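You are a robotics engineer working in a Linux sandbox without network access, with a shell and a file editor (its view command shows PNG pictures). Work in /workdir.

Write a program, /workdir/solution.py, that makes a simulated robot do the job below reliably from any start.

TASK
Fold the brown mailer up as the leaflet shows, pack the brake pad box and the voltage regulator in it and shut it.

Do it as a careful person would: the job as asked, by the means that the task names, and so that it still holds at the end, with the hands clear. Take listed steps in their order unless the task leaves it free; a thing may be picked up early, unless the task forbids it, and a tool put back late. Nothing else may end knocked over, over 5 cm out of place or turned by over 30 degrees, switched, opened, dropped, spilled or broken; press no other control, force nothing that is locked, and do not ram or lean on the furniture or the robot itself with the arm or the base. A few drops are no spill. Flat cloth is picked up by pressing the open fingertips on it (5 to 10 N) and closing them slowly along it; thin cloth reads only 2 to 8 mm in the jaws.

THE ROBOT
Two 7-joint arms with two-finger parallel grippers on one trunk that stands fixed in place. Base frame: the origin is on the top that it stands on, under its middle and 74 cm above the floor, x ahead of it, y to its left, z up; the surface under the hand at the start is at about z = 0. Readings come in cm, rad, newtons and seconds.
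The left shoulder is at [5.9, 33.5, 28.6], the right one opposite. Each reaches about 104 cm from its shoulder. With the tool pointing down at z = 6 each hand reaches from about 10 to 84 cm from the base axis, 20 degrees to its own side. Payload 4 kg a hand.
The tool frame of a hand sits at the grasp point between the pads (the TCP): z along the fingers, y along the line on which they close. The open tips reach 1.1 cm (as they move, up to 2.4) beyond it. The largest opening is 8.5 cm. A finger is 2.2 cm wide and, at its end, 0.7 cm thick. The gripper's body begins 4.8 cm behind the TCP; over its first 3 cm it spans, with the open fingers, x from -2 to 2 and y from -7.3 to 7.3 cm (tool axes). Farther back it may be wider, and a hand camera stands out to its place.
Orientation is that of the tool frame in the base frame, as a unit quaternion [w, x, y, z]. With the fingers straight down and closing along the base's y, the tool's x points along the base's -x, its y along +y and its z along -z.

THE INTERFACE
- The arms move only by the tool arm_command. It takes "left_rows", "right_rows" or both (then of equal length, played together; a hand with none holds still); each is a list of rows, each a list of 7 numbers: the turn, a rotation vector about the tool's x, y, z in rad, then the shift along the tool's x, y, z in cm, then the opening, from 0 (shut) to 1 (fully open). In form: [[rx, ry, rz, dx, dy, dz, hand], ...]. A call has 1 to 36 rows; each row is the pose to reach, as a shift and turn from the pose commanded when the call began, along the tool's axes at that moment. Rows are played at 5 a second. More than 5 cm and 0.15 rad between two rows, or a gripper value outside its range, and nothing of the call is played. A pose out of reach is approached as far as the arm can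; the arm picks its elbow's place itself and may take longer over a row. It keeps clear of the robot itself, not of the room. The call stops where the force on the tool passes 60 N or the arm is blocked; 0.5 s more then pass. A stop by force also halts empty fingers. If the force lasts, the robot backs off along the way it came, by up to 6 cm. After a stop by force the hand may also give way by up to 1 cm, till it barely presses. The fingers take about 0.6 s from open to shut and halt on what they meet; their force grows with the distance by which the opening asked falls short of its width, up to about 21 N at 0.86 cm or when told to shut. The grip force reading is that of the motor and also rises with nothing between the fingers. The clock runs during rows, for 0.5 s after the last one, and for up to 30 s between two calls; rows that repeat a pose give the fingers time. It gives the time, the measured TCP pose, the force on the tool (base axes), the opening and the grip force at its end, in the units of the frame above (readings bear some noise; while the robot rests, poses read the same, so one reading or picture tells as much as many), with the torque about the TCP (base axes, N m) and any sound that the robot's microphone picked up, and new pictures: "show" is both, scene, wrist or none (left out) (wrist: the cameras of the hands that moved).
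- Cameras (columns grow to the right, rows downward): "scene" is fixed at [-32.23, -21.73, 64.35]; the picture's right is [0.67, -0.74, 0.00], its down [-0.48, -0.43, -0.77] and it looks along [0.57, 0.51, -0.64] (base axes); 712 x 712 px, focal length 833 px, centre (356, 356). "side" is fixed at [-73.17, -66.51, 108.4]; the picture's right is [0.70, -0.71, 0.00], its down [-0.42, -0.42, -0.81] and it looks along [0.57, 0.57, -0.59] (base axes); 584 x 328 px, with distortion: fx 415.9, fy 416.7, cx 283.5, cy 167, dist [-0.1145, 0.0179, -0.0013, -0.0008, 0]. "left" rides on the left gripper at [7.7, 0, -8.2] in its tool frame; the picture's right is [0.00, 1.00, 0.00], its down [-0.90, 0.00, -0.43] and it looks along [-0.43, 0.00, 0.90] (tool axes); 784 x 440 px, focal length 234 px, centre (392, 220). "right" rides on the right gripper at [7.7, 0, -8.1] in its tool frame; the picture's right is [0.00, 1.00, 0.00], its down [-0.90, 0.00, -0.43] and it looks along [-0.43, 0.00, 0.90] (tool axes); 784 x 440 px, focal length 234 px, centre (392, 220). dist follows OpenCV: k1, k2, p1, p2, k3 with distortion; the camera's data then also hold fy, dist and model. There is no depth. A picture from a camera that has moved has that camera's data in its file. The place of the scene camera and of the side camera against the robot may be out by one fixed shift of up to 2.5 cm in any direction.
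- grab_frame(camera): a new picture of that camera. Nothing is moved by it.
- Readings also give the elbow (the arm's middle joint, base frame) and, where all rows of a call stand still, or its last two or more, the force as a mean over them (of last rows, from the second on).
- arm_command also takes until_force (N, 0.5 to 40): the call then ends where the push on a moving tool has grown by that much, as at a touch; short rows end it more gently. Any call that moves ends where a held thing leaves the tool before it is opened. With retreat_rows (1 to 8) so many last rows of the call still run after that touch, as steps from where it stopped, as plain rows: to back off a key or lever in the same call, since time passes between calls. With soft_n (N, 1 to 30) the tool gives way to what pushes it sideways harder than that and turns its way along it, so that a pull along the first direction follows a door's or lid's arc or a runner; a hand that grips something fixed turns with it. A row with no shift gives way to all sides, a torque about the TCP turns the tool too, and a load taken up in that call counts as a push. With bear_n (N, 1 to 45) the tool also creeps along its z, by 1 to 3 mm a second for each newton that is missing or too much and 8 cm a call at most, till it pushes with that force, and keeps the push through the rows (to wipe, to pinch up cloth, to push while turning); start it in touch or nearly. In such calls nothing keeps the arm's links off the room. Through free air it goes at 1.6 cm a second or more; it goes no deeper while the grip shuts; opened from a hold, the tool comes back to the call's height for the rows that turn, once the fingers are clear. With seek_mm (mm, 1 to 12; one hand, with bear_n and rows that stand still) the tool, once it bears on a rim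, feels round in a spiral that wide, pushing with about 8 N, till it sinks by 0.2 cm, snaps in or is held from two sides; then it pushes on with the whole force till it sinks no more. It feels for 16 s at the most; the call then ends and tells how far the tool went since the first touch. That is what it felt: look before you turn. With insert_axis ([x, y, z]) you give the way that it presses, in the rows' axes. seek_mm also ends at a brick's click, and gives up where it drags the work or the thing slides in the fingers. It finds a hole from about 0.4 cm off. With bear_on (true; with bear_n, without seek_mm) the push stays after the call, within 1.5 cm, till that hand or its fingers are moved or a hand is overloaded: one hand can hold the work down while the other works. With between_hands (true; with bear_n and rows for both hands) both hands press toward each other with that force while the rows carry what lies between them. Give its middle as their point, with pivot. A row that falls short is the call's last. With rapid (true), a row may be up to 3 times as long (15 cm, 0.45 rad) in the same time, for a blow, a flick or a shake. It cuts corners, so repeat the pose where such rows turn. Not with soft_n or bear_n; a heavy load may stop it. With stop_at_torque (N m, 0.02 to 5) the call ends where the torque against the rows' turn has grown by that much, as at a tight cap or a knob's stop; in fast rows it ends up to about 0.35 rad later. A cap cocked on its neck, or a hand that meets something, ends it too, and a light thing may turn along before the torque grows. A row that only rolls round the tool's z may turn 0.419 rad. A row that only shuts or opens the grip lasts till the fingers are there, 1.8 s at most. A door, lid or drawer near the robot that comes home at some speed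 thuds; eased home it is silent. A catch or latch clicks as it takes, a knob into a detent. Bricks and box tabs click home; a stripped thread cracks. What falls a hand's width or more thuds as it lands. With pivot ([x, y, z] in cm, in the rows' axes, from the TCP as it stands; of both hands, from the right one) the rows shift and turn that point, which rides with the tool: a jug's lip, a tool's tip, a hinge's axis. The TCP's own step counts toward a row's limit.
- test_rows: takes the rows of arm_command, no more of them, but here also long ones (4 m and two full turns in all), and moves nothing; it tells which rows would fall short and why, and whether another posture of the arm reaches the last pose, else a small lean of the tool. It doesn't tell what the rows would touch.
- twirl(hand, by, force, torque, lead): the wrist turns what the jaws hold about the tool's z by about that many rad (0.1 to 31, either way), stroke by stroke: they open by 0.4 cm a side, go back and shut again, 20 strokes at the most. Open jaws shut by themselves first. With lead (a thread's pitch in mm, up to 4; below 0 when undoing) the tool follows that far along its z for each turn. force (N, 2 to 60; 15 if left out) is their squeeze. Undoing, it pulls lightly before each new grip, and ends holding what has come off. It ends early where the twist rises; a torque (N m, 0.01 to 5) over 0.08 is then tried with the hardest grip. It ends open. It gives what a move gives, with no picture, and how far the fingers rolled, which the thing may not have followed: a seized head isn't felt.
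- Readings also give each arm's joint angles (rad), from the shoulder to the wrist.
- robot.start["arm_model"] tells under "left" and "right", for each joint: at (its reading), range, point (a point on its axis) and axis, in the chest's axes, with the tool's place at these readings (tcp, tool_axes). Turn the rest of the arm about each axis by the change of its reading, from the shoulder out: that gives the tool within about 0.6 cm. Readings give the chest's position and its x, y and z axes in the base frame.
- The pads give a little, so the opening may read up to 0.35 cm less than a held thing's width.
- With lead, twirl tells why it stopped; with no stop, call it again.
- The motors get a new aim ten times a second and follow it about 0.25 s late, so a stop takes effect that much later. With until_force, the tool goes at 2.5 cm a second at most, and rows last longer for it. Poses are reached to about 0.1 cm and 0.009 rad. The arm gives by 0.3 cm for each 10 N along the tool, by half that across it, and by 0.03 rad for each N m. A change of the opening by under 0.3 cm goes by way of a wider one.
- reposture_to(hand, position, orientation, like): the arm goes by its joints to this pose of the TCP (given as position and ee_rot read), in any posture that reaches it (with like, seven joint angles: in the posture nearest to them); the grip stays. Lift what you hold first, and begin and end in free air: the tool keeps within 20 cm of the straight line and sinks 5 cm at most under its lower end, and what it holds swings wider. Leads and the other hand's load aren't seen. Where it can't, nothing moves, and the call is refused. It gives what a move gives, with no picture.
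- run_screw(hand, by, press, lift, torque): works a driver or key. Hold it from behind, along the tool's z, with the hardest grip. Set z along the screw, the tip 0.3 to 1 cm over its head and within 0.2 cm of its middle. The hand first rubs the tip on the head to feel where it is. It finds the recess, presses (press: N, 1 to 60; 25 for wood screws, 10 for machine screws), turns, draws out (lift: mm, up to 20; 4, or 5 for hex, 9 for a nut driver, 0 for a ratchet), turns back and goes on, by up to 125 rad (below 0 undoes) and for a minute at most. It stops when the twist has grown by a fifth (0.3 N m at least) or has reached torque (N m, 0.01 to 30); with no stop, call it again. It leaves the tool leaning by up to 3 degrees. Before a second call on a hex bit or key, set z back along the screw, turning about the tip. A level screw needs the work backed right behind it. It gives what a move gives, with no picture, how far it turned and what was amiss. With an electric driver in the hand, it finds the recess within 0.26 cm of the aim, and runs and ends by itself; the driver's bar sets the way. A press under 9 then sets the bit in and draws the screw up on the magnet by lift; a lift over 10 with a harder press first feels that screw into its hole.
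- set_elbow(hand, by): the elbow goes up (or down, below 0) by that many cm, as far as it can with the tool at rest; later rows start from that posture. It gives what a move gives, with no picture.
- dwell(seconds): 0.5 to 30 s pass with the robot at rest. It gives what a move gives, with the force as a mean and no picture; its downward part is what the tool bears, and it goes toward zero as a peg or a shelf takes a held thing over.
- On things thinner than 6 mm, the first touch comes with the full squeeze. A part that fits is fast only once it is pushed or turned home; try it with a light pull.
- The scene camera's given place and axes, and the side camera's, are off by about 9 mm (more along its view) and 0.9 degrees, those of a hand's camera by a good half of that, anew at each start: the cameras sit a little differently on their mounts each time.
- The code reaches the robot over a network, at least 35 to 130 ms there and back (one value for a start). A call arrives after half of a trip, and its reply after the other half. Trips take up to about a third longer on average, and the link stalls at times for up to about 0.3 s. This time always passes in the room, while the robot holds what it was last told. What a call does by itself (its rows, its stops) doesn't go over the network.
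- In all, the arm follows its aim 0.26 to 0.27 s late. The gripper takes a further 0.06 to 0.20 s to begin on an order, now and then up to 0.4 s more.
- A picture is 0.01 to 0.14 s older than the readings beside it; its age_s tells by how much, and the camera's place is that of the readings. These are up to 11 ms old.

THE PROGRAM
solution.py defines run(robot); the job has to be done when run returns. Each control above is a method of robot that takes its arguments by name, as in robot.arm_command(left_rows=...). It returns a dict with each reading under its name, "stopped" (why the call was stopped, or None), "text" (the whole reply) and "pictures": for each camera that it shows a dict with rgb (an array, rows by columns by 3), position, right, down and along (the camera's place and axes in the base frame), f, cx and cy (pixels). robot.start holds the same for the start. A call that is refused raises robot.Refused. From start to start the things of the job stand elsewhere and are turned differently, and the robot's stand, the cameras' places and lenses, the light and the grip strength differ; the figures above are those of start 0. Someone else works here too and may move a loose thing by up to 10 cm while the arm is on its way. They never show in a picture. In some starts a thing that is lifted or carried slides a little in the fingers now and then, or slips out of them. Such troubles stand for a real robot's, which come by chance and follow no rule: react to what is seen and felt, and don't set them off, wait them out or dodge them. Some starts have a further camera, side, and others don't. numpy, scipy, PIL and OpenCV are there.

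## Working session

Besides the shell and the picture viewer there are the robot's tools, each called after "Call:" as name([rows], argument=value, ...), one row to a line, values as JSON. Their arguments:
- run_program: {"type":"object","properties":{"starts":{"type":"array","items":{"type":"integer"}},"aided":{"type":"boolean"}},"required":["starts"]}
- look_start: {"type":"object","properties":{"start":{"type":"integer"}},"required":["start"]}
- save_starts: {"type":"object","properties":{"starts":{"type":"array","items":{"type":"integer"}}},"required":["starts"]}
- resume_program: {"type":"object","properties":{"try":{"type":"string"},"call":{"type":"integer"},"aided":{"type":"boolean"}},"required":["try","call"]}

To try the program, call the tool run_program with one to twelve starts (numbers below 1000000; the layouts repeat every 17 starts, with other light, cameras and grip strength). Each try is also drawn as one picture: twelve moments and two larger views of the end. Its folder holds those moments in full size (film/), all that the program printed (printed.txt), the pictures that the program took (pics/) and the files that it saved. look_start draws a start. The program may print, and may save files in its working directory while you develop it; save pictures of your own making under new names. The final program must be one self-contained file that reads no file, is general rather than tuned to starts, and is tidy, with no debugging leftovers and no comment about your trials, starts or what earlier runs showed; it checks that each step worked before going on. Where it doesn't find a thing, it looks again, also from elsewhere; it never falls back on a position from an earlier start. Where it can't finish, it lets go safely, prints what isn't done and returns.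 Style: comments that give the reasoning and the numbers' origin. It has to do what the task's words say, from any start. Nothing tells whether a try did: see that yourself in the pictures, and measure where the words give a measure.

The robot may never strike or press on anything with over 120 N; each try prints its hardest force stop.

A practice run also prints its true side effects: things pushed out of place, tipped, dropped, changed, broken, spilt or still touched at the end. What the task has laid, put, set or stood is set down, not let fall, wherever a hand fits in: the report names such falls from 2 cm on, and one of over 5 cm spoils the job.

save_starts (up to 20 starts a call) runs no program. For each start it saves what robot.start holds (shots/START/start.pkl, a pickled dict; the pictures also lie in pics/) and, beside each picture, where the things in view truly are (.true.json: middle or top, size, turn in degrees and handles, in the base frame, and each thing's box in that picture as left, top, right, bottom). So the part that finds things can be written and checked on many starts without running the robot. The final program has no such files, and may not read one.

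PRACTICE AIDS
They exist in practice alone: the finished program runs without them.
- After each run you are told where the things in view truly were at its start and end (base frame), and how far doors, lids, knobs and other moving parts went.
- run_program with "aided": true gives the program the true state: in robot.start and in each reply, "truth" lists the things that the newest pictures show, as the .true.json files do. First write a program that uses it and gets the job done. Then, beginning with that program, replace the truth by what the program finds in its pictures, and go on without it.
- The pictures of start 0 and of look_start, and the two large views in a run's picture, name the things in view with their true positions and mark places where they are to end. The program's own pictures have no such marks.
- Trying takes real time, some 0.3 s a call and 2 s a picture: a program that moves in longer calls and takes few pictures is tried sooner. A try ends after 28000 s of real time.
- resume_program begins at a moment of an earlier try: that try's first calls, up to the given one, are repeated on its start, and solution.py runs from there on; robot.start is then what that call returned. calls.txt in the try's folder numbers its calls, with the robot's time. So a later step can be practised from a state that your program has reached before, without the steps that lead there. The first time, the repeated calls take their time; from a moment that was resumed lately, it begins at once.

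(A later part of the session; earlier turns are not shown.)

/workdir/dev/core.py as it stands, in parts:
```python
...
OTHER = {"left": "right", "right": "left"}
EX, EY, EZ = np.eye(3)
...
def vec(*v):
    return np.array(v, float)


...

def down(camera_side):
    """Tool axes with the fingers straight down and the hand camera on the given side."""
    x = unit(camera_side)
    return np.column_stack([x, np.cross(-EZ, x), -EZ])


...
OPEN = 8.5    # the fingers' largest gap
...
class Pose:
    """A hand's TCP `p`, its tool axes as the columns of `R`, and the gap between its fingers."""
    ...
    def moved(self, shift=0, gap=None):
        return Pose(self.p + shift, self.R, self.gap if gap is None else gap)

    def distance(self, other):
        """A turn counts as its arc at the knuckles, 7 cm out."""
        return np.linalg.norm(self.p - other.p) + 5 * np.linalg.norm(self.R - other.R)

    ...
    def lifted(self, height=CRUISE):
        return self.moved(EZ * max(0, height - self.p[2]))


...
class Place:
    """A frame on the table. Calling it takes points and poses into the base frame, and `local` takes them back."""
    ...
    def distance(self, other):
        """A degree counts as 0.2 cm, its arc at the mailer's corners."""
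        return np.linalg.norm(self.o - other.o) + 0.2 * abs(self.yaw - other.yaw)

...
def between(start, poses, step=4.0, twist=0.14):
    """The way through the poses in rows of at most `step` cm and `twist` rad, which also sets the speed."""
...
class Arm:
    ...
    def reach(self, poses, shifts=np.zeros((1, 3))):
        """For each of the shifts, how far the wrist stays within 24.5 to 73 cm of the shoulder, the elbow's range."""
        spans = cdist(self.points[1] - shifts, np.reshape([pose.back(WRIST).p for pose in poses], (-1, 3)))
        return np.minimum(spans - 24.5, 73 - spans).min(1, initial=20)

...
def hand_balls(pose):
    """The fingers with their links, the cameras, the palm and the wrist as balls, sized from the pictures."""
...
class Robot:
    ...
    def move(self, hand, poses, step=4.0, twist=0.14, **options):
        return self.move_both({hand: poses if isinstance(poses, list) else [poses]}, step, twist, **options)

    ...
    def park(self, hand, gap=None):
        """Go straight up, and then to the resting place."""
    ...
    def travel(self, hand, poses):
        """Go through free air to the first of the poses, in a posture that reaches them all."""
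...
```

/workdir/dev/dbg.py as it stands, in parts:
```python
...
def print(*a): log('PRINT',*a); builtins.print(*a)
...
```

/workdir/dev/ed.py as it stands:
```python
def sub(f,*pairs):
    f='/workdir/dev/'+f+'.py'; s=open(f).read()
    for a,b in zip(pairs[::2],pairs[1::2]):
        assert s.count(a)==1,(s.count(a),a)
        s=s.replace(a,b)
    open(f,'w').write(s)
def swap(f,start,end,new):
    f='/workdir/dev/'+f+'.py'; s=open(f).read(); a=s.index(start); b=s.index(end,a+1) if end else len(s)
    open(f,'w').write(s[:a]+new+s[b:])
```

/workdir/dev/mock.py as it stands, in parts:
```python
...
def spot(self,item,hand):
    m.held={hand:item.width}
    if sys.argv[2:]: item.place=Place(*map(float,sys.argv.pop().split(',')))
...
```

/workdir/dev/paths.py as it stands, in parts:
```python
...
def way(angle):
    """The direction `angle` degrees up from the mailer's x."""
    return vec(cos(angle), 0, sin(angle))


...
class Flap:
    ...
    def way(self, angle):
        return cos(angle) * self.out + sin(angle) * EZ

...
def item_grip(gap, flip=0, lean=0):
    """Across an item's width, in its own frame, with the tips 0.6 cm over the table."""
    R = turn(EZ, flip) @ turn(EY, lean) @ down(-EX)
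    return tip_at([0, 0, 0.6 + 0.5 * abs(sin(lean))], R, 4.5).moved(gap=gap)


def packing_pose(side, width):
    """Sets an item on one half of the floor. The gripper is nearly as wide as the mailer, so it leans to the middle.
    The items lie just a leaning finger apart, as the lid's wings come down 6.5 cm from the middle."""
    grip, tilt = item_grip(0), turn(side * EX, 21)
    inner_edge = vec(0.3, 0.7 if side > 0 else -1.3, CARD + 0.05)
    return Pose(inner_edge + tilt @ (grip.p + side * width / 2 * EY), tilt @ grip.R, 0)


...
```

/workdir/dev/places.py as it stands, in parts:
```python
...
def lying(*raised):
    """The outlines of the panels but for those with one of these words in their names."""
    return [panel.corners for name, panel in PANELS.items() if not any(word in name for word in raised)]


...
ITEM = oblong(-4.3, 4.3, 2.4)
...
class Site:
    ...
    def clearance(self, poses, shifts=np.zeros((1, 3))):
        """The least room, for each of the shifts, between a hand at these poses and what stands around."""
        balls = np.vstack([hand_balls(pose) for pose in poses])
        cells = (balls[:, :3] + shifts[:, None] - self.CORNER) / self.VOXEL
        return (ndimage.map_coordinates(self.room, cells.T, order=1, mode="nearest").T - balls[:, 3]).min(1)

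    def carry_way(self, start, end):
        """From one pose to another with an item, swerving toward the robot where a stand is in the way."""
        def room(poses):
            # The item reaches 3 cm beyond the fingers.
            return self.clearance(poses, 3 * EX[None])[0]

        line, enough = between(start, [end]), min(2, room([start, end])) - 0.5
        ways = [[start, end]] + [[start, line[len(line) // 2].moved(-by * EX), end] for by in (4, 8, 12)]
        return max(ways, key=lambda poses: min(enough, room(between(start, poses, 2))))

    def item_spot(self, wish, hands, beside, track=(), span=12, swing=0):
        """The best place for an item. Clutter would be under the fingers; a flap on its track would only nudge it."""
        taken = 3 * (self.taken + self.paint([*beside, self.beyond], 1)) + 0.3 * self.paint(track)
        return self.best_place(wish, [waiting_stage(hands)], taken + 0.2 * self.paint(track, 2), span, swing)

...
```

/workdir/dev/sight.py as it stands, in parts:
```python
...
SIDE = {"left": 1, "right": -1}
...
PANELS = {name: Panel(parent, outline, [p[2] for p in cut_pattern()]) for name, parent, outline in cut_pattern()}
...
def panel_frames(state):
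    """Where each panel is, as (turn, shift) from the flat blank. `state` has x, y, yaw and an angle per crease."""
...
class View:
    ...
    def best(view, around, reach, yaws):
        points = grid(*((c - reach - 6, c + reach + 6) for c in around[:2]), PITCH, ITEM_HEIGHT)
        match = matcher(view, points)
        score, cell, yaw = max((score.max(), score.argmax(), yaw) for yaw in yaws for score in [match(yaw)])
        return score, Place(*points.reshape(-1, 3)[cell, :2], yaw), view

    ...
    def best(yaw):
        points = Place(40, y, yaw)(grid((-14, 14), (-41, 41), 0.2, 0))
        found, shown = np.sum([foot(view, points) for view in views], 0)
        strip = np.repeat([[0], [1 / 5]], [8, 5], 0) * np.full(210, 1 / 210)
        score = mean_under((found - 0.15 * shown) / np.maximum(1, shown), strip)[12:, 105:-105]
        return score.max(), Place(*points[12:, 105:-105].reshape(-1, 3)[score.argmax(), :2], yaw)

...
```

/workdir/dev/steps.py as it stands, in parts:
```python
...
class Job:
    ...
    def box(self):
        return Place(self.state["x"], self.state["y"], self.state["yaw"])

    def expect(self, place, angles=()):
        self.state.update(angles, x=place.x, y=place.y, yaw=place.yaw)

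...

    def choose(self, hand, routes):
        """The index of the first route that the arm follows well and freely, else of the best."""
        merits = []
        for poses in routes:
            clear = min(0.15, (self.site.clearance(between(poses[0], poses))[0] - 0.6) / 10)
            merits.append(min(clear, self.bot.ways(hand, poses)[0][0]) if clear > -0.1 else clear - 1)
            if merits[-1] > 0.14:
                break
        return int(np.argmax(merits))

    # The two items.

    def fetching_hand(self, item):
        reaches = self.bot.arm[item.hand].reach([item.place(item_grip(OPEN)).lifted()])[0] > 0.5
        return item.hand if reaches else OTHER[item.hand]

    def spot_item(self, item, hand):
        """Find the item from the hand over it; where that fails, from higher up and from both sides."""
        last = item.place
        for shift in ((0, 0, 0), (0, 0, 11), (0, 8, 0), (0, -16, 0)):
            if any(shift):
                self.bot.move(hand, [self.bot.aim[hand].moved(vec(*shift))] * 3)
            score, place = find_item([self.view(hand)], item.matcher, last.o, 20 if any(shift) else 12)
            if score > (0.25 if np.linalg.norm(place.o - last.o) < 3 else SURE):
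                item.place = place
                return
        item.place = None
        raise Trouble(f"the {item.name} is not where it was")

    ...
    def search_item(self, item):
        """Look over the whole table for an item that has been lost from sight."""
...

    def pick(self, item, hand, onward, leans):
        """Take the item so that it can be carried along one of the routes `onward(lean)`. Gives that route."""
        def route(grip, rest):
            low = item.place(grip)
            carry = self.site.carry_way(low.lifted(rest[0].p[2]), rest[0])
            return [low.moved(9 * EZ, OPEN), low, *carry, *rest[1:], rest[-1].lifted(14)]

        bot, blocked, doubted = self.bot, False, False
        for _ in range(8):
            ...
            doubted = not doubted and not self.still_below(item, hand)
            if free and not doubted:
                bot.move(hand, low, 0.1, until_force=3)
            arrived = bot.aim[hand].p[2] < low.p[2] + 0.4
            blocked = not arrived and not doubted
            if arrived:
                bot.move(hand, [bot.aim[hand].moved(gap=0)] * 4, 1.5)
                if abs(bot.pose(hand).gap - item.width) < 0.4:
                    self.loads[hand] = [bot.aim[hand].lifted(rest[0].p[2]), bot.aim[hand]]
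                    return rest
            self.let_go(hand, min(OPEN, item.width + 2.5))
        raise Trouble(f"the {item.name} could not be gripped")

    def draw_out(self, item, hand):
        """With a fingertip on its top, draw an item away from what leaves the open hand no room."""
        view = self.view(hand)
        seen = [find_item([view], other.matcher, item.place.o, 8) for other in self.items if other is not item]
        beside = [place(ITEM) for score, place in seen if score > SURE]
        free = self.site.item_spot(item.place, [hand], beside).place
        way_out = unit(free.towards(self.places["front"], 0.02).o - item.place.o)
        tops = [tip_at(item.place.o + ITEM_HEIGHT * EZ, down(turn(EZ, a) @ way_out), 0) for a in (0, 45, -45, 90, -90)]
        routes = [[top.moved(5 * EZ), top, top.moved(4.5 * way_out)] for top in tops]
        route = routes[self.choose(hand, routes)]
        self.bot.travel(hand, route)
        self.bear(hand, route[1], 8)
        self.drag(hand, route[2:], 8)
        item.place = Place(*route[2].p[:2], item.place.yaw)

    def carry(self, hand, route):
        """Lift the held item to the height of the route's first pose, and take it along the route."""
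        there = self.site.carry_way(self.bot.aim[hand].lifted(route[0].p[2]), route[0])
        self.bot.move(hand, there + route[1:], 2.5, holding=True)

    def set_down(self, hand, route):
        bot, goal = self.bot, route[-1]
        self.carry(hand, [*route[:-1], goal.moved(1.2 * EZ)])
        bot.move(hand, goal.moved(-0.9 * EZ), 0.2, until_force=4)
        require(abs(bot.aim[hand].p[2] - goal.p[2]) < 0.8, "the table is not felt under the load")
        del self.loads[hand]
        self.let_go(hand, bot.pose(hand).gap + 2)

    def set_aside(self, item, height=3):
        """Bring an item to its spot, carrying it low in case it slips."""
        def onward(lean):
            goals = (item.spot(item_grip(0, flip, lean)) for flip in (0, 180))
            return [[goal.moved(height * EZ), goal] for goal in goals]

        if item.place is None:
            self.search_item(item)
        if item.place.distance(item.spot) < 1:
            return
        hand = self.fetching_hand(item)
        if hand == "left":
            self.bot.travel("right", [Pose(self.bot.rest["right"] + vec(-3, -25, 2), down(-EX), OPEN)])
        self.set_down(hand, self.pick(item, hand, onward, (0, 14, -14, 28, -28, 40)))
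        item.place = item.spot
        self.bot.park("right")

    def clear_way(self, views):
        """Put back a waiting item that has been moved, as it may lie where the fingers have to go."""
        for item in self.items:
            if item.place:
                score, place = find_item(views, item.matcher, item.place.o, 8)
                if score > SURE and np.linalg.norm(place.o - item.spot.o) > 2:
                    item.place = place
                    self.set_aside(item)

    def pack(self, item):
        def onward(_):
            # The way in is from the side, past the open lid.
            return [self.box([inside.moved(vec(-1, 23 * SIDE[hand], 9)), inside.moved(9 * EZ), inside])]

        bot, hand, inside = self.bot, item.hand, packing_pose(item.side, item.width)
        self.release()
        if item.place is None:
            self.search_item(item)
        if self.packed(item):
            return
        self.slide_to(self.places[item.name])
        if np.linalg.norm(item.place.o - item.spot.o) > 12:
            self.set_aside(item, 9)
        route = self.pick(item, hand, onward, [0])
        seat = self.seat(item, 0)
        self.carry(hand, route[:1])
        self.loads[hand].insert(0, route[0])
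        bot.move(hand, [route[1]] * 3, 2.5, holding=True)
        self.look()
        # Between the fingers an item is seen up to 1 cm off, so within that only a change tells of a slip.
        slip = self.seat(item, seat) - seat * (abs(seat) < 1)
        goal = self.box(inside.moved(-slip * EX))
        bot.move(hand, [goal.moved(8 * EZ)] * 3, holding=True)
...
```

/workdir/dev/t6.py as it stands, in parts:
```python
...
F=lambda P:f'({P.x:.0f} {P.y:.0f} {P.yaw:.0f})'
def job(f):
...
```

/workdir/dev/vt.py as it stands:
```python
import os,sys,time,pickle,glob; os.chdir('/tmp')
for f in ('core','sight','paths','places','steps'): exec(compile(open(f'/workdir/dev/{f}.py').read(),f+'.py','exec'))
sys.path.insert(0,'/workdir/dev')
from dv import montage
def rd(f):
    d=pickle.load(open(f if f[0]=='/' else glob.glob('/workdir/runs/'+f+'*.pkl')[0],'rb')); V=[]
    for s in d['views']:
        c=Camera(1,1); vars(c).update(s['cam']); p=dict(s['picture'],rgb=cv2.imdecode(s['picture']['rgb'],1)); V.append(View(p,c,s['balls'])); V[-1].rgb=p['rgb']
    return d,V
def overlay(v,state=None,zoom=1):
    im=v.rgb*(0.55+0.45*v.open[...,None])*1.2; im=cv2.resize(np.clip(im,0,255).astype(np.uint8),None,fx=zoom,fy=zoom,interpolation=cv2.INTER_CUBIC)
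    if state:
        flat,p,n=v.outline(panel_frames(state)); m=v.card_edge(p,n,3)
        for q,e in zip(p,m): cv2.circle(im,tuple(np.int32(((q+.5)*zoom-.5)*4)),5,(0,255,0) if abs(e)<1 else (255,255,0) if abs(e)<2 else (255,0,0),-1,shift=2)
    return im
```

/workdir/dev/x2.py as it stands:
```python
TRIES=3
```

```bash
cd /workdir/dev; cat > /tmp/e.py <<'E'
from ed import *
swap('places','    def carry_way(self','    def item_spot(self','''    def carry_way(self, hand, start, end, wings):
        """The poses that take an item from `start` to `end`. The way swerves toward the robot round a stand, upward
        over the points `wings` of the open lid, or outward where the wrist would come too near its shoulder."""
        def room(poses):
            balls = np.vstack([hand_balls(pose) for pose in poses])
            # The item reaches 3 cm beyond the fingers.
            return vec(self.clearance(poses, 3 * EX[None])[0], (cdist(wings, balls[:, :3]) - balls[:, 3]).min() - 1,
                       self.arms[hand].reach(poses)[0] + 1)

        line, enough, ways = between(start, [end]), np.minimum(2, room([start, end])) - 0.5, []
        for x, z in ((0, 0), (-4, 0), (-8, 0), (-12, 0), (0, 6), (0, 10), (6, 0), (12, 0), (18, 0)):
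            poses = [line[len(line) // 2].moved(vec(x, 0, z)), end]
            ways.append((np.maximum(0, enough - room(between(start, poses, 2))).sum(), poses))
            if ways[-1][0] == 0:
                break
        return min(ways, key=lambda way: way[0])[1]

''')
sub('steps','''        """The index of the first route that the arm follows well and freely, else of the best."""''',
'''        """The first route that the arm follows well and freely, else the best, as (merit, index).
        The merit is the room to the joints' ends in rad, or to the surroundings in tens of cm."""''',
'''        return int(np.argmax(merits))''','''        return max(merits), int(np.argmax(merits))''',
'''        route = routes[self.choose(hand, routes)]''','''        route = routes[self.choose(hand, routes)[1]]''',
'''        there = self.site.carry_way(self.bot.aim[hand].lifted(route[0].p[2]), route[0])
        self.bot.move(hand, there + route[1:], 2.5, holding=True)
''','''        self.bot.move(hand, self.carrying(hand, self.bot.aim[hand], route), 2.5, holding=True)
''',
'''    def carry(self, hand, route):
        """Lift the held item to the height of the route's first pose, and take it along the route."""
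''','''    def carry(self, hand, route):
''',
'''        hand = self.fetching_hand(item)
        if hand == "left":''','''        hand, leans = self.fetching_hand(item), (0, 14, -14, 28, -28, 40)
        merit = self.best_grip(item, hand, onward, leans)[0]
        if merit < 0.02 and self.best_grip(item, OTHER[hand], onward, leans)[0] > merit:
            hand = OTHER[hand]
        if hand == "left":''',
'''self.pick(item, hand, onward, (0, 14, -14, 28, -28, 40))''','''self.pick(item, hand, onward, leans)''')
swap('steps','    def pick(self','            last = item.place\n            self.spot_item(item, hand)\n            if np','''    def carrying(self, hand, low, route):
        """Lifts an item from the pose `low` to the height of the route's first pose, and takes it along the route."""
        frames = panel_frames(self.state)
        wings = np.vstack([PANELS[name].rim @ R.T + t for name, (R, t) in frames.items() if "wing" in name])
        poses = [low.lifted(route[0].p[2])]
        for pose in route:
            poses += self.site.carry_way(hand, poses[-1], pose, wings)
        return poses

    def best_grip(self, item, hand, onward, leans):
        """The grip that best suits one of the routes `onward(lean)`, as (merit, grip, route, all of the hand's way)."""
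        def whole(grip, route):
            low = item.place(grip)
            return [low.moved(9 * EZ, OPEN), low, *self.carrying(hand, low, route), route[-1].lifted(14)]

        options = [(item_grip(item.width + 1.8, flip, lean), route) for lean in leans for flip in (0, 180)
                   for route in onward(lean)]
        # A half turn is left out, as the wrist might take it either way round.
        options = [(grip, route) for grip, route in options if item.place(grip).R[:, 1] @ route[0].R[:, 1] > -0.85]
        merit, index = self.choose(hand, (whole(*option) for option in options))
        return merit, *options[index], whole(*options[index])

    def pick(self, item, hand, onward, leans):
        """Take the item so that it can be carried along one of the routes `onward(lean)`. Gives that route."""
        bot, blocked, doubted = self.bot, False, False
        for _ in range(8):
            _, grip, route, poses = self.best_grip(item, hand, onward, leans)
            bot.travel(hand, poses)
''')
sub('steps','''                    self.loads[hand] = [bot.aim[hand].lifted(rest[0].p[2]), bot.aim[hand]]
                    return rest
''','''                    self.loads[hand] = [bot.aim[hand].lifted(route[0].p[2]), bot.aim[hand]]
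                    return route
''')
E
PYTHONPATH=. python3 /tmp/e.py; cat ed.py; cat > t22.py <<'E'
__name__='x'; exec(open('/workdir/dev/t6.py').read()); import time
s,J=job(glob.glob('/workdir/runs/064_start83/survey*.pkl')[0])
it=J.items[1]
def onward(lean):
    return [[g.moved(3*EZ),g] for g in (it.spot(item_grip(0,f,lean)) for f in (0,180))]
def test(P):
    it.place=P; out=[]
    h=J.fetching_hand(it)
    for h in (h,OTHER[h]):
        t=time.time(); m,grip,route,poses=J.best_grip(it,h,onward,(0,14,-14,28,-28,40))
        out.append(f'{h[0]} {m:.2f} lean {np.degrees(np.arccos(-grip.R[2,2])):.0f} via {poses[3].p.round()} {time.time()-t:.0f}s')
        if m>.02: break
    print(F(P),*out,sep=' | ',flush=True)
test(Place(20.6,41,276))
for x,y in eval(sys.argv[1]):
    for a in (0,45,90,135): test(Place(x,y,a))
E
(timeout 560 python3 t22.py "[(16,42),(18,35),(20,41)]" > /tmp/a.txt 2>&1 &  timeout 560 python3 t22.py "[(14,48),(20,47),(25,40),(23,44)]" > /tmp/b.txt 2>&1; wait); cat /tmp/a.txt /tmp/b.txt
```

```text
def sub(f,*pairs):
    f='/workdir/dev/'+f+'.py'; s=open(f).read()
    for a,b in zip(pairs[::2],pairs[1::2]):
        assert s.count(a)==1,(s.count(a),a)
        s=s.replace(a,b)
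    open(f,'w').write(s)
def swap(f,start,end,new):
    f='/workdir/dev/'+f+'.py'; s=open(f).read(); a=s.index(start); b=s.index(end,a+1) if end else len(s)
    open(f,'w').write(s[:a]+new+s[b:])
(21 41 276) | l -0.06 lean 28 via [29. 11. 16.] 7s | r 0.12 lean 14 via [28. 11.  6.] 7s
(16 42 0) | l -1.11 lean 0 via [26. 13. 16.] 2s | r -1.11 lean 0 via [26. 13. 16.] 2s
(16 42 45) | l 0.07 lean 28 via [37. 14.  6.] 3s
(16 42 90) | l -0.06 lean 28 via [26. 14. 16.] 4s | r -1.13 lean 28 via [31. 14.  6.] 2s
(16 42 135) | l -0.05 lean 40 via [25. 13.  6.] 3s | r -0.09 lean 28 via [25. 13.  6.] 4s
(18 35 0) | l -1.11 lean 28 via [20. 10.  6.] 1s | r 0.02 lean 14 via [15. 10.  6.] 1s
(18 35 45) | l -0.06 lean 28 via [20. 10.  6.] 3s | r -1.15 lean 28 via [16. 10.  6.] 2s
(18 35 90) | l -1.11 lean 40 via [38. 11.  6.] 2s | r -1.16 lean 28 via [32. 10.  6.] 1s
(18 35 135) | l 0.15 lean 40 via [26. 10.  6.] 3s
(20 41 0) | l -0.00 lean 14 via [25. 11.  6.] 2s | r -1.14 lean 28 via [17. 11.  6.] 2s
(20 41 45) | l -0.01 lean 14 via [29. 11. 16.] 4s | r -1.15 lean 28 via [17. 11.  6.] 4s
(20 41 90) | l -0.06 lean 28 via [29. 11. 16.] 6s | r 0.00 lean 14 via [24. 11.  6.] 5s
(20 41 135) | l 0.15 lean 40 via [27. 13.  6.] 5s
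(21 41 276) | l -0.06 lean 28 via [29. 11. 16.] 7s | r 0.12 lean 14 via [28. 11.  6.] 7s
(14 48 0) | l -1.14 lean 28 via [18. 15.  6.] 2s | r -1.14 lean 28 via [14. 15.  6.] 2s
(14 48 45) | l 0.00 lean 28 via [37. 17.  6.] 5s | r -1.14 lean 0 via [25. 16.  6.] 3s
(14 48 90) | l -0.06 lean 28 via [25. 17. 16.] 4s | r -1.17 lean 14 via [26. 15.  6.] 4s
(14 48 135) | l -1.10 lean 28 via [25. 16. 12.] 4s | r -1.10 lean 28 via [25. 16.  6.] 3s
(20 47 0) | l 0.08 lean 14 via [29. 14. 16.] 3s
(20 47 45) | l 0.10 lean 14 via [29. 14. 16.] 5s
(20 47 90) | l 0.01 lean 14 via [28. 14. 16.] 6s | r 0.01 lean 28 via [27. 15.  6.] 6s
(20 47 135) | l 0.15 lean 40 via [27. 16.  6.] 6s
(25 40 0) | l 0.15 lean 14 via [23. 11.  6.] 1s
(25 40 45) | l 0.14 lean 14 via [23. 11.  6.] 1s
(25 40 90) | l 0.04 lean 14 via [31. 11. 16.] 6s
(25 40 135) | l 0.15 lean 28 via [30. 12.  6.] 4s
(23 44 0) | l 0.08 lean 14 via [22. 14.  6.] 2s
(23 44 45) | l 0.15 lean 14 via [29. 15. 16.] 2s
(23 44 90) | l 0.09 lean 14 via [29. 15. 16.] 6s
(23 44 135) | l 0.15 lean 28 via [29. 14.  6.] 4s
```

```bash
cd /workdir/dev; cat > /tmp/e.py <<'E'
from ed import *
sub('core','''def down(camera_side):''','''def first_good(options, merit, enough):
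    """The first option whose merit is enough, else the best, as (merit, option)."""
    tried = []
    for option in options:
        tried.append((merit(option), option))
        if tried[-1][0] >= enough:
            break
    return max(tried, key=lambda pair: pair[0])


def down(camera_side):''')
swap('places','    def carry_way(self','    def item_spot(self','''    def carry_way(self, start, end, wings):
        """The poses that take an item from `start` to `end`. The way swerves toward the robot round a stand, or
        upward over the points `wings` of the open lid."""
        def room(poses):
            balls = np.vstack([hand_balls(pose) for pose in poses])
            # The item reaches 3 cm beyond the fingers, and the lid's place is known to 1 cm.
            return vec(self.clearance(poses, 3 * EX[None])[0], (cdist(wings, balls[:, :3]) - balls[:, 3]).min() - 1)

        line, enough = between(start, [end]), np.minimum(2, room([start, end])) - 0.5
        swerves = (-4 * EX, -8 * EX, -12 * EX, 6 * EZ, 10 * EZ)
        ways = [[end]] + [[line[len(line) // 2].moved(by), end] for by in swerves]
        return first_good(ways, lambda poses: (room(between(start, poses, 2)) - enough).min(), 0)[1]

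''')
swap('steps','    def choose(self','    # The two items','''    def merit(self, hand, poses):
        """How well the arm follows the poses: the room to its joints' ends in rad, or around it in tens of cm."""
        clear = (self.site.clearance(between(poses[0], poses))[0] - 0.6) / 10
        return min(clear, self.bot.ways(hand, poses)[0][0]) if clear > -0.1 else clear - 1

''')
swap('steps','    def best_grip(self','    def pick(self','''    def fetching(self, item, grip, route):
        """All of a hand's way to an item, along the route with it, and away."""
        low = item.place(grip)
        return [low.moved(9 * EZ, OPEN), low, *self.carrying(low, route), route[-1].lifted(14)]

    def best_grip(self, item, hand, routes):
        """`routes` has pairs of a lean of the hand and a route that goes with it. Gives (merit, (grip, route))."""
        options = [(item_grip(item.width + 1.8, flip, lean), route) for lean, route in routes for flip in (0, 180)]
        # A half turn is left out, as the wrist might take it either way round.
        options = [(grip, route) for grip, route in options if item.place(grip).R[:, 1] @ route[0].R[:, 1] > -0.85]
        return first_good(options, lambda option: self.merit(hand, self.fetching(item, *option)), 0.14)

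''')
swap('steps','    def set_aside(self','    def clear_way','''    def set_aside(self, item, height=3):
        """Bring an item to its spot, carrying it low in case it slips."""
        def routes(goal):
            ends = [(lean, goal(item_grip(0, flip, lean))) for lean in (0, 14, -14, 28, -28, 40) for flip in (0, 180)]
            return [(lean, [end.moved(height * EZ), end]) for lean, end in ends]

        if item.place is None:
            self.search_item(item)
        for first in (True, False):
            if item.place.distance(item.spot) < 1:
                return
            hand = self.fetching_hand(item)
            # Close to its shoulder a hand has to lean so far that it may only get the item to a handier place.
            others = [other.place(ITEM) for other in self.items if other is not item and other.place]
            goals = [item.spot] + first * [self.site.item_spot(item.place, [hand], others + self.box(lying())).place]
            _, goal = first_good(goals, lambda goal: self.best_grip(item, hand, routes(goal))[0], 0.03)
            if hand == "left":
                self.bot.travel("right", [Pose(self.bot.rest["right"] + vec(-3, -25, 2), down(-EX), OPEN)])
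            self.set_down(hand, self.pick(item, hand, routes(goal)))
            item.place = goal
            self.bot.park("right")

''')
sub('steps','def carrying(self, hand, low, route):','def carrying(self, low, route):',
'self.site.carry_way(hand, poses[-1], pose, wings)','self.site.carry_way(poses[-1], pose, wings)',
'self.carrying(hand, self.bot.aim[hand], route)','self.carrying(self.bot.aim[hand], route)',
'''    def pick(self, item, hand, onward, leans):
        """Take the item so that it can be carried along one of the routes `onward(lean)`. Gives that route."""''',
'''    def pick(self, item, hand, routes):
        """Take the item so that it can be carried along one of the routes. Gives that route."""''',
'''            _, grip, route, poses = self.best_grip(item, hand, onward, leans)
            bot.travel(hand, poses)
''','''            _, (grip, route) = self.best_grip(item, hand, routes)
            bot.travel(hand, self.fetching(item, grip, route))
''',
'''        route = routes[self.choose(hand, routes)[1]]''','''        _, route = first_good(routes, partial(self.merit, hand), 0.14)''',
'''        def onward(_):
            # The way in is from the side, past the open lid.
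            return [self.box([inside.moved(vec(-1, 23 * SIDE[hand], 9)), inside.moved(9 * EZ), inside])]

''','',
'''        route = self.pick(item, hand, onward, [0])
''','''        # The way in is from the side, past the open lid.
        route = self.box([inside.moved(vec(-1, 23 * SIDE[hand], 9)), inside.moved(9 * EZ), inside])
        self.pick(item, hand, [(0, route)])
''')
E
PYTHONPATH=. python3 /tmp/e.py; cat > t22.py <<'E'
__name__='x'; exec(open('/workdir/dev/t6.py').read()); import time
s,J=job(glob.glob('/workdir/runs/064_start83/survey*.pkl')[0])
it=J.items[1]; J.items[0].place=J.items[0].spot
J.bot.travel=J.bot.park=J.set_down=lambda *a:None
def pick(item,hand,routes):
    m,(grip,route)=J.best_grip(item,hand,routes); poses=J.fetching(item,grip,route)
    print(f' | {hand[0]} {m:.2f} lean {np.degrees(np.arccos(-grip.R[2,2])):.0f} via {poses[3].p.round() if len(poses)>6 else ""} to {route[-1].p.round()}',end='')
J.pick=pick
def test(P):
    it.place=P; t=time.time(); print(F(P),end=''); J.set_aside(it); print(f' {time.time()-t:.0f}s',flush=True)
test(Place(20.6,41,276))
for x,y in eval(sys.argv[1]):
    for a in (0,45,90,135): test(Place(x,y,a))
E
(timeout 560 python3 t22.py "[(16,42),(18,35),(20,41)]" > /tmp/a.txt 2>&1 &  timeout 560 python3 t22.py "[(14,48),(20,47),(25,40),(23,44)]" > /tmp/b.txt 2>&1; wait); cat /tmp/a.txt /tmp/b.txt
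```

```text
(21 41 276) | l 0.25 lean 28 via  to [31. 39.  3.] | l 0.22 lean 0 via  to [ 34. -12.   3.] 8s
(16 42 0) | l 0.06 lean 28 via  to [32. 40.  3.] | l 0.20 lean 14 via [21. 12.  6.] to [ 35. -12.   3.] 4s
(16 42 45) | l 0.45 lean 28 via  to [32. 39.  3.] | l 0.16 lean 0 via  to [ 34. -12.   3.] 3s
(16 42 90) | l 0.21 lean 28 via  to [31. 40.  3.] | l 0.18 lean 0 via  to [ 34. -12.   3.] 3s
(16 42 135) | l -0.05 lean 40 via  to [ 33. -12.   3.] 5s
(18 35 0) | l -1.11 lean 28 via [20. 10.  6.] to [ 35. -12.   3.] 2s
(18 35 45) | l 0.21 lean 28 via  to [32. 39.  3.] | l 0.16 lean 0 via  to [ 34. -12.   3.] 3s
(18 35 90) | l -1.11 lean 40 via  to [31. 39.  3.] | l 0.16 lean 0 via  to [ 34. -12.   3.] 2s
(18 35 135) | l 0.15 lean 40 via  to [ 33. -12.   3.] 4s
(20 41 0) | l 0.24 lean 28 via  to [32. 40.  3.] | l 0.20 lean 14 via [21. 12.  6.] to [ 35. -12.   3.] 4s
(20 41 45) | l 0.20 lean 28 via  to [32. 39.  3.] | l 0.16 lean 0 via  to [ 34. -12.   3.] 4s
(20 41 90) | l 0.25 lean 28 via  to [31. 40.  3.] | l 0.18 lean 0 via  to [ 34. -12.   3.] 7s
(20 41 135) | l 0.32 lean 40 via  to [ 33. -12.   3.] 7s
(21 41 276) | l 0.25 lean 28 via  to [31. 39.  3.] | l 0.22 lean 0 via  to [ 34. -12.   3.] 8s
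(14 48 0) | l 0.25 lean 28 via  to [32. 40.  3.] | l 0.20 lean 14 via [21. 12.  6.] to [ 35. -12.   3.] 5s
(14 48 45) | l 0.45 lean 28 via  to [32. 39.  3.] | l 0.16 lean 0 via  to [ 34. -12.   3.] 4s
(14 48 90) | l 0.18 lean 28 via  to [31. 40.  3.] | l 0.18 lean 0 via  to [ 34. -12.   3.] 4s
(14 48 135) | l -1.10 lean 28 via  to [ 33. -12.   3.] 5s
(20 47 0) | l 0.19 lean 14 via  to [32. 40.  3.] | l 0.20 lean 14 via [21. 12.  6.] to [ 35. -12.   3.] 4s
(20 47 45) | l 0.36 lean 14 via  to [31. 38.  3.] | l 0.16 lean 0 via  to [ 34. -12.   3.] 5s
(20 47 90) | l 0.21 lean 14 via  to [31. 40.  3.] | l 0.18 lean 0 via  to [ 34. -12.   3.] 6s
(20 47 135) | l 0.38 lean 40 via  to [ 33. -12.   3.] 7s
(25 40 0) | l 0.21 lean 14 via [23. 11.  6.] to [ 35. -12.   3.] 1s
(25 40 45) | l 0.14 lean 14 via [23. 11.  6.] to [ 35. -12.   3.] 2s
(25 40 90) | l 0.29 lean 28 via  to [31. 40.  3.] | l 0.18 lean 0 via  to [ 34. -12.   3.] 7s
(25 40 135) | l 0.27 lean 28 via  to [ 33. -12.   3.] 7s
(23 44 0) | l 0.08 lean 14 via [22. 14.  6.] to [ 35. -12.   3.] 4s
(23 44 45) | l 0.18 lean 14 via  to [31. 38.  3.] | l 0.16 lean 0 via  to [ 34. -12.   3.] 5s
(23 44 90) | l 0.16 lean 14 via  to [31. 40.  3.] | l 0.18 lean 0 via  to [ 34. -12.   3.] 6s
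(23 44 135) | l 0.26 lean 28 via  to [ 33. -12.   3.] 7s
```

```bash
cd /workdir/dev; sed -n 70,120p mock.py; cat > t23.py <<'E'
__name__='x'; exec(open('/workdir/dev/t6.py').read()); import time
for r in sys.argv[1:]:
    s,J=job(glob.glob(f'/workdir/runs/{r}/survey*.pkl')[0])
    if r=='064_start87': J.items[0].spot=Place(50.3,9.5,0); J.places[J.items[0].name]=Place(32.4,26.8,-10)
    for it in J.items:
        J.expect(J.places[it.name],{'back wall':85,'lid':-19,'tuck':4}); it.place=it.spot; inside=packing_pose(it.side,it.width)
        route=J.box([inside.moved(vec(-1,23*SIDE[it.hand],9)),inside.moved(9*EZ),inside])
        m,(g,_)=J.best_grip(it,it.hand,[(0,route)])
        print(r,it.hand,F(J.box),round(m,2),*[p.p.round() for p in J.carrying(it.place(g),route)])
E
(python3 t23.py 064_start87 063_start104 062_start70 > /tmp/a.txt 2>&1 & python3 t23.py 064_start83 064_start68 064_start71 061_start19 > /tmp/b.txt 2>&1; wait); cat /tmp/a.txt /tmp/b.txt
```

```text
        return s.reply()
    def grab_frame(s,camera): return s.reply()
    def dwell(s,seconds): return s.reply()

f=sorted(glob.glob(f'/workdir/runs/{sys.argv[1]}/survey*.pkl'))[-1]; n,J=job(f)
m=Mock(n%17,J.stands); J.bot.io=m; J.bot.now=m.reply()
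print(F(J.box),{k:F(v) for k,v in J.places.items()},*[F(i.place)+J.fetching_hand(i)[0]+F(i.spot)+i.hand[0] for i in J.items])
def require(*a): pass
Job.view=Job.look=lambda *a:None
def spot(self,item,hand):
    m.held={hand:item.width}
    if sys.argv[2:]: item.place=Place(*map(float,sys.argv.pop().split(',')))
Job.spot_item=spot; Job.seat=lambda *a:0; Job.still_below=lambda *a:True
for h in HANDS: J.bot.park(h)
for name,step,_ in J.steps()[1:]:
    print('--',name); m.held={}; step()
for a in ((51,42),(5,44)):
    print('-- again',a); J.state.update(lid=a[0],tuck=a[1]); J.shut()
print('calls',m.calls,'time',round(m.t))
064_start87 right (32 27 -10) 0.0 [50. 10. 13.] [35.  7. 23.] [28.  6. 13.] [33. 29. 13.] [33. 29.  4.]
064_start87 left (30 28 -15) 0.23 [41. 71. 13.] [34. 48. 13.] [29. 26. 13.] [29. 26.  4.]
063_start104 right (32 27 -10) 0.01 [50. 10. 13.] [36.  7. 23.] [28.  6. 13.] [33. 29. 13.] [33. 29.  4.]
063_start104 left (30 29 -10) 0.28 [41. 71. 13.] [33. 49. 13.] [30. 27. 13.] [30. 27.  4.]
062_start70 right (30 27 -10) 0.04 [50.  8. 13.] [37.  7. 23.] [26.  6. 13.] [31. 29. 13.] [31. 29.  4.]
062_start70 left (30 27 -10) 0.25 [40. 71. 13.] [33. 47. 13.] [30. 25. 13.] [30. 25.  4.]
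064_start83 right (24 19 0) 0.25 [ 34. -22.  13.] [24. -2. 13.] [25. 21. 13.] [25. 21.  4.]
064_start83 right (24 19 0) 0.31 [ 34. -12.  13.] [24. -6. 13.] [25. 17. 13.] [25. 17.  4.]
064_start68 right (24 19 0) 0.18 [ 36. -16.  13.] [24. -2. 13.] [25. 21. 13.] [25. 21.  4.]
064_start68 right (24 19 0) 0.11 [40. -8. 13.] [24. -6. 13.] [25. 17. 13.] [25. 17.  4.]
064_start71 right (24 19 0) 0.29 [ 34. -22.  13.] [24. -2. 13.] [25. 21. 13.] [25. 21.  4.]
064_start71 right (24 19 0) 0.39 [ 34. -12.  13.] [24. -6. 13.] [25. 17. 13.] [25. 17.  4.]
061_start19 right (30 27 -10) 0.09 [50. 10. 13.] [37.  8. 23.] [26.  6. 13.] [31. 29. 13.] [31. 29.  4.]
061_start19 left (30 27 -10) 0.24 [42. 71. 13.] [33. 47. 13.] [30. 25. 13.] [30. 25.  4.]
```

```bash
cd /workdir/dev; cat > t24.py <<'E'
__name__='x'; exec(open('/workdir/dev/t6.py').read()); import time
for r in sys.argv[1:]:
    s,J=job(glob.glob(f'/workdir/runs/{r}/survey*.pkl')[0])
    if r=='064_start87': J.items[0].spot=Place(50.3,9.5,0); J.places[J.items[0].name]=Place(32.4,26.8,-10)
    for it in J.items[:1]:
        J.expect(J.places[it.name],{'back wall':85,'lid':-19,'tuck':4}); it.place=it.spot; inside=packing_pose(it.side,it.width)
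        frames=panel_frames(J.state)
        wings=np.vstack([PANELS[name].rim @ R.T + t for name, (R, t) in frames.items() if "wing" in name])
        end=J.box(inside.moved(vec(-1,-23,9)))
        start=it.place(item_grip(it.width)).lifted(end.p[2])
        def room(poses):
            balls = np.vstack([hand_balls(pose) for pose in poses])
            return vec(J.site.clearance(poses, 3 * EX[None])[0], (cdist(wings, balls[:, :3]) - balls[:, 3]).min()).round(1)
        end=end.moved(gap=it.width); line=between(start,[end]); print(r,F(J.box),room([start,end]))
        for by in ((0,0,0),(0,-2,0),(0,-4,0),(0,-2,3),(0,0,6),(0,0,10)):
            print('  ',by,room(between(start,[line[len(line)//2].moved(vec(*by)),end],2)))
        for z in (12.7,9,6):
            a=Pose(vec(*start.p[:2],z),start.R,start.gap); b=Pose(vec(*end.p[:2],z),start.R,start.gap)
            print('   upright',z,room(between(a,[b,end],2)))
E
(python3 t24.py 064_start87  > /tmp/a.txt 2>&1 & python3 t24.py 061_start19 > /tmp/b.txt 2>&1; wait); cat /tmp/a.txt /tmp/b.txt
```

```text
064_start87 (32 27 -10) [2. 8.]
   (0, 0, 0) [-0.3  1.2]
   (0, -2, 0) [-1.4  2.3]
   (0, -4, 0) [-1.9  3.1]
   (0, -2, 3) [-0.9  2.8]
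   (0, 0, 6) [0.1 2.6]
   (0, 0, 10) [0.2 4.4]
   upright 12.7 [0.6 0.5]
   upright 9 [ 0.4 -0.7]
   upright 6 [ 0.1 -0.2]
061_start19 (30 27 -10) [2.8 8.8]
   (0, 0, 0) [0.6 1.5]
   (0, -2, 0) [-0.4  2.7]
   (0, -4, 0) [-1.1  4. ]
   (0, -2, 3) [-0.1  3.5]
   (0, 0, 6) [1.  3.7]
   (0, 0, 10) [1.1 5.8]
   upright 12.7 [1.4 0.6]
   upright 9 [ 1.2 -0.6]
   upright 6 [ 1.  -0.3]
```

```bash
cd /workdir/dev; cat > /tmp/e.py <<'E'
from ed import *
sub('places','''        swerves = (-4 * EX, -8 * EX, -12 * EX, 6 * EZ, 10 * EZ)
        ways = [[end]] + [[line[len(line) // 2].moved(by), end] for by in swerves]
''','''        ways = [[end]] + [[line[len(line) // 2].moved(by), end] for by in (-4 * EX, -8 * EX, -12 * EX, 6 * EZ)]
''')
E
PYTHONPATH=. python3 /tmp/e.py; ./B x2.py; (timeout 400 python3 mock.py 064_start83 2>&1| grep -v 'catch_edge\|lift_edge\|table\|front_wall\|IK 0\.' | head -24 > /tmp/a.txt & timeout 400 python3 mock.py 064_start87 2>&1| grep -v 'catch_edge\|lift_edge\|table\|front_wall\|IK 0\.' | awk '/-- pack the brake/{p=1} /-- shut/{p=0} p||/calls|Error/' > /tmp/b.txt; wait); cat /tmp/a.txt /tmp/b.txt; grep -h "nudge_home\|side_wall" ../runs/064_start82/log.txt | sed -n 4,30p | cut -c1-170
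```

```text
(10 16 8) {'lifting': '(11 18 0)', 'doubling': '(28 18 0)', 'front': '(28 18 0)', 'right ears': '(28 18 0)', 'left ears': '(28 18 0)', 'left wall': '(28 18 0)', 'right wall': '(28 18 0)', 'shutting': '(24 19 0)', 'brake pad box': '(24 19 0)', 'voltage regulator': '(24 19 0)'} (24 -5 -17)r(34 -22 0)r (21 40 -83)l(34 -12 0)r
-- set the brake pad box aside
-- set the voltage regulator aside
-- fold up the back wall
114 raise_flap:476<catch_tuck:485<back_wall:532 | hands -0.62 link/block
115 catch_tuck:488<back_wall:532 | hands -0.74 link/block
116 catch_tuck:491<back_wall:532 | hands -0.31 link/block
122 back_wall:535 | left stand 0.28 link[35. 18.  5.]
136 back_wall:565 | right stand -0.14 camera[32. 16.  7.]
137 back_wall:567 | right stand 0.00 camera[32. 16.  7.]
142 back_wall:568 | right stand -0.28 camera[32. 16.  7.]
143 back_wall:570 | right stand 0.24 camera[33. 16.  9.]
-- fold up the front wall
-- fold in the right front ear
222 double_over:601<ear:616 | hands 1.22 vision/camera
223 double_over:603<ear:616 | hands 1.22 vision/camera
-- fold in the right back ear
-- fold in the left front ear
-- fold in the left back ear
-- roll over the left side wall
-- roll over the right side wall
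-- pack the brake pad box
-- pack the voltage regulator
-- shut the lid
-- pack the brake pad box
-- pack the voltage regulator
calls 718 time 1984
  233 side_wall:1770 L [29.3 25.9 3.9] err[0.09 -0.29 0.28] F[-2 -5 6] w2.15  OTI 89.0 84.6 81.9 | box 28.0 17.9 -1 lT=85 lI=82
  234 nudge_home:1745 L [29.3 26 3.8] err[0.07 -0.3 0.26] F[-0 -4 6] w1.99  OTI 89.0 80.8 87.5 | box 28.0 18.0 -1 lT=81 lI=88
  235 nudge_home:1745 L [29.3 26 3.8] err[0.08 -0.34 0.2 ] F[-0 -4 9] w1.94  OTI 89.0 80.0 88.7 | 
  236 nudge_home:1745 L [29.3 26 3.8] err[0.08 -0.37 0.18] F[2 -5 6] w1.94  OTI 89.0 79.4 89.6 |  lI=90
  237 nudge_home:1745 L [29.3 26 3.8] err[0.08 -0.39 0.16] F[-1 -8 6] w1.92  OTI 89.0 79.0 90.2 | 
  238 nudge_home:1745 L [29.3 26 3.7] err[0.09 -0.44 0.11] F[-0 -6 4] w1.92  OTI 89.1 78.5 91.0 |  lT=78
  239 nudge_home:1745 L [29.3 26.1 3.7] err[0.11 -0.46 0.11] F[-3 -8 4] w1.92 STOP in row 6 (left hand): the held thing left the tool; the commanded pose is now the  OTI 
  240 nudge_home:1745 L [29.3 26.2 3.7] err[0.1 -0.35 0.12] F[2 -8 2] w1.90  OTI 89.1 76.9 93.4 | box 28.0 18.0 -1
  241 nudge_home:1745 L [29.2 26.3 3.6] err[-0.05 -0.25 0.02] F[-2 -6 2] w2.02  OTI 89.2 75.4 95.9 | box 28.0 18.1 -0 lT=75 lI=96
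  242 nudge_home:1745 L [29.2 26.4 3.6] err[-0.03 -0.2 -0.02] F[-0 -6 -0] w1.98  OTI 89.3 73.7 98.6 |  lI=99
  243 nudge_home:1745 L [29.2 26.4 3.6] err[-0.05 -0.25 -0.03] F[-1 -5 -1] w1.98  OTI 89.3 73.5 99.0 | 
  244 nudge_home:1745 L [29.2 26.4 3.6] err[-0.04 -0.28 -0.04] F[0 -5 -1] w1.98  OTI 89.3 73.2 99.4 |  lT=73
  245 nudge_home:1745 L [29.2 26.6 3.6] err[-0.05 -0.21 -0.01] F[-1 -6 -0] w1.98  OTI 89.4 72.0 101.6 |  lI=102
  246 nudge_home:1745 L [29.3 26.7 3.6] F[-1 -6 -0] w1.98  OTI 89.6 70.4 104.8 | box 28.1 18.1 -0 lT=70 lI=105
  247 nudge_home:1745 L [29.3 26.8 3.7] F[-0 -4 -1] w1.92  OTI 89.6 70.3 105.2 | 
  248 nudge_home:1745 L [29.3 26.8 3.7] F[1 -4 -1] w1.92  OTI 89.6 70.2 105.3 | 
  249 nudge_home:1745 L [29.3 26.8 3.6] err[0.07 -0.19 0.02] F[1 -4 -1] w1.92  OTI 89.6 70.1 105.5 | box 28.0 18.2 -0
  250 nudge_home:1745 L [29.2 26.8 3.6] err[-0.01 -0.22 0 ] F[1 -5 -1] w1.97  OTI 89.6 69.9 106.1 | 
  251 nudge_home:1745 L [29.2 26.8 3.6] err[-0.03 -0.24 0.05] F[-0 -4 -1] w1.92  OTI 89.7 69.8 106.3 | 
  252 nudge_home:1745 L [29.2 27 3.6] F[-2 -5 -1] w1.92  OTI 89.8 69.6 108.1 | box 28.1 18.2 -0 lI=108
  253 nudge_home:1745 L [29.2 27.1 3.6] F[1 -4 -1] w1.92  OTI 89.8 69.5 108.9 | 
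  254 nudge_home:1745 L [29 27.1 3.6] err[-0.21 -0.15 -0.03] F[-2 -4 0] w1.95  OTI 89.9 69.5 109.0 | 
  255 nudge_home:1745 L [29.2 27.2 3.6] F[-0 -5 -0] w1.91  OTI 89.9 70.7 109.4 | 
  256 nudge_home:1745 L [29.1 27.2 3.6] F[-1 -3 -0] w1.89  OTI 89.8 75.3 105.0 |  lT=75 lI=105
  257 nudge_home:1745 L [29.2 27.2 3.6] F[-0 -4 1] w1.97  OTI 89.7 77.5 102.8 |  lT=78 lI=103
  258 nudge_home:1745 L [29.2 27.2 3.6] F[1 -4 -1] w1.93  OTI 89.7 78.4 101.9 | 
  259 nudge_home:1745 L [29.1 27.3 3.6] err[-0.17 -0.22 -0.03] F[-0 -5 -1] w1.96  OTI 89.7 78.7 101.6 | 
```

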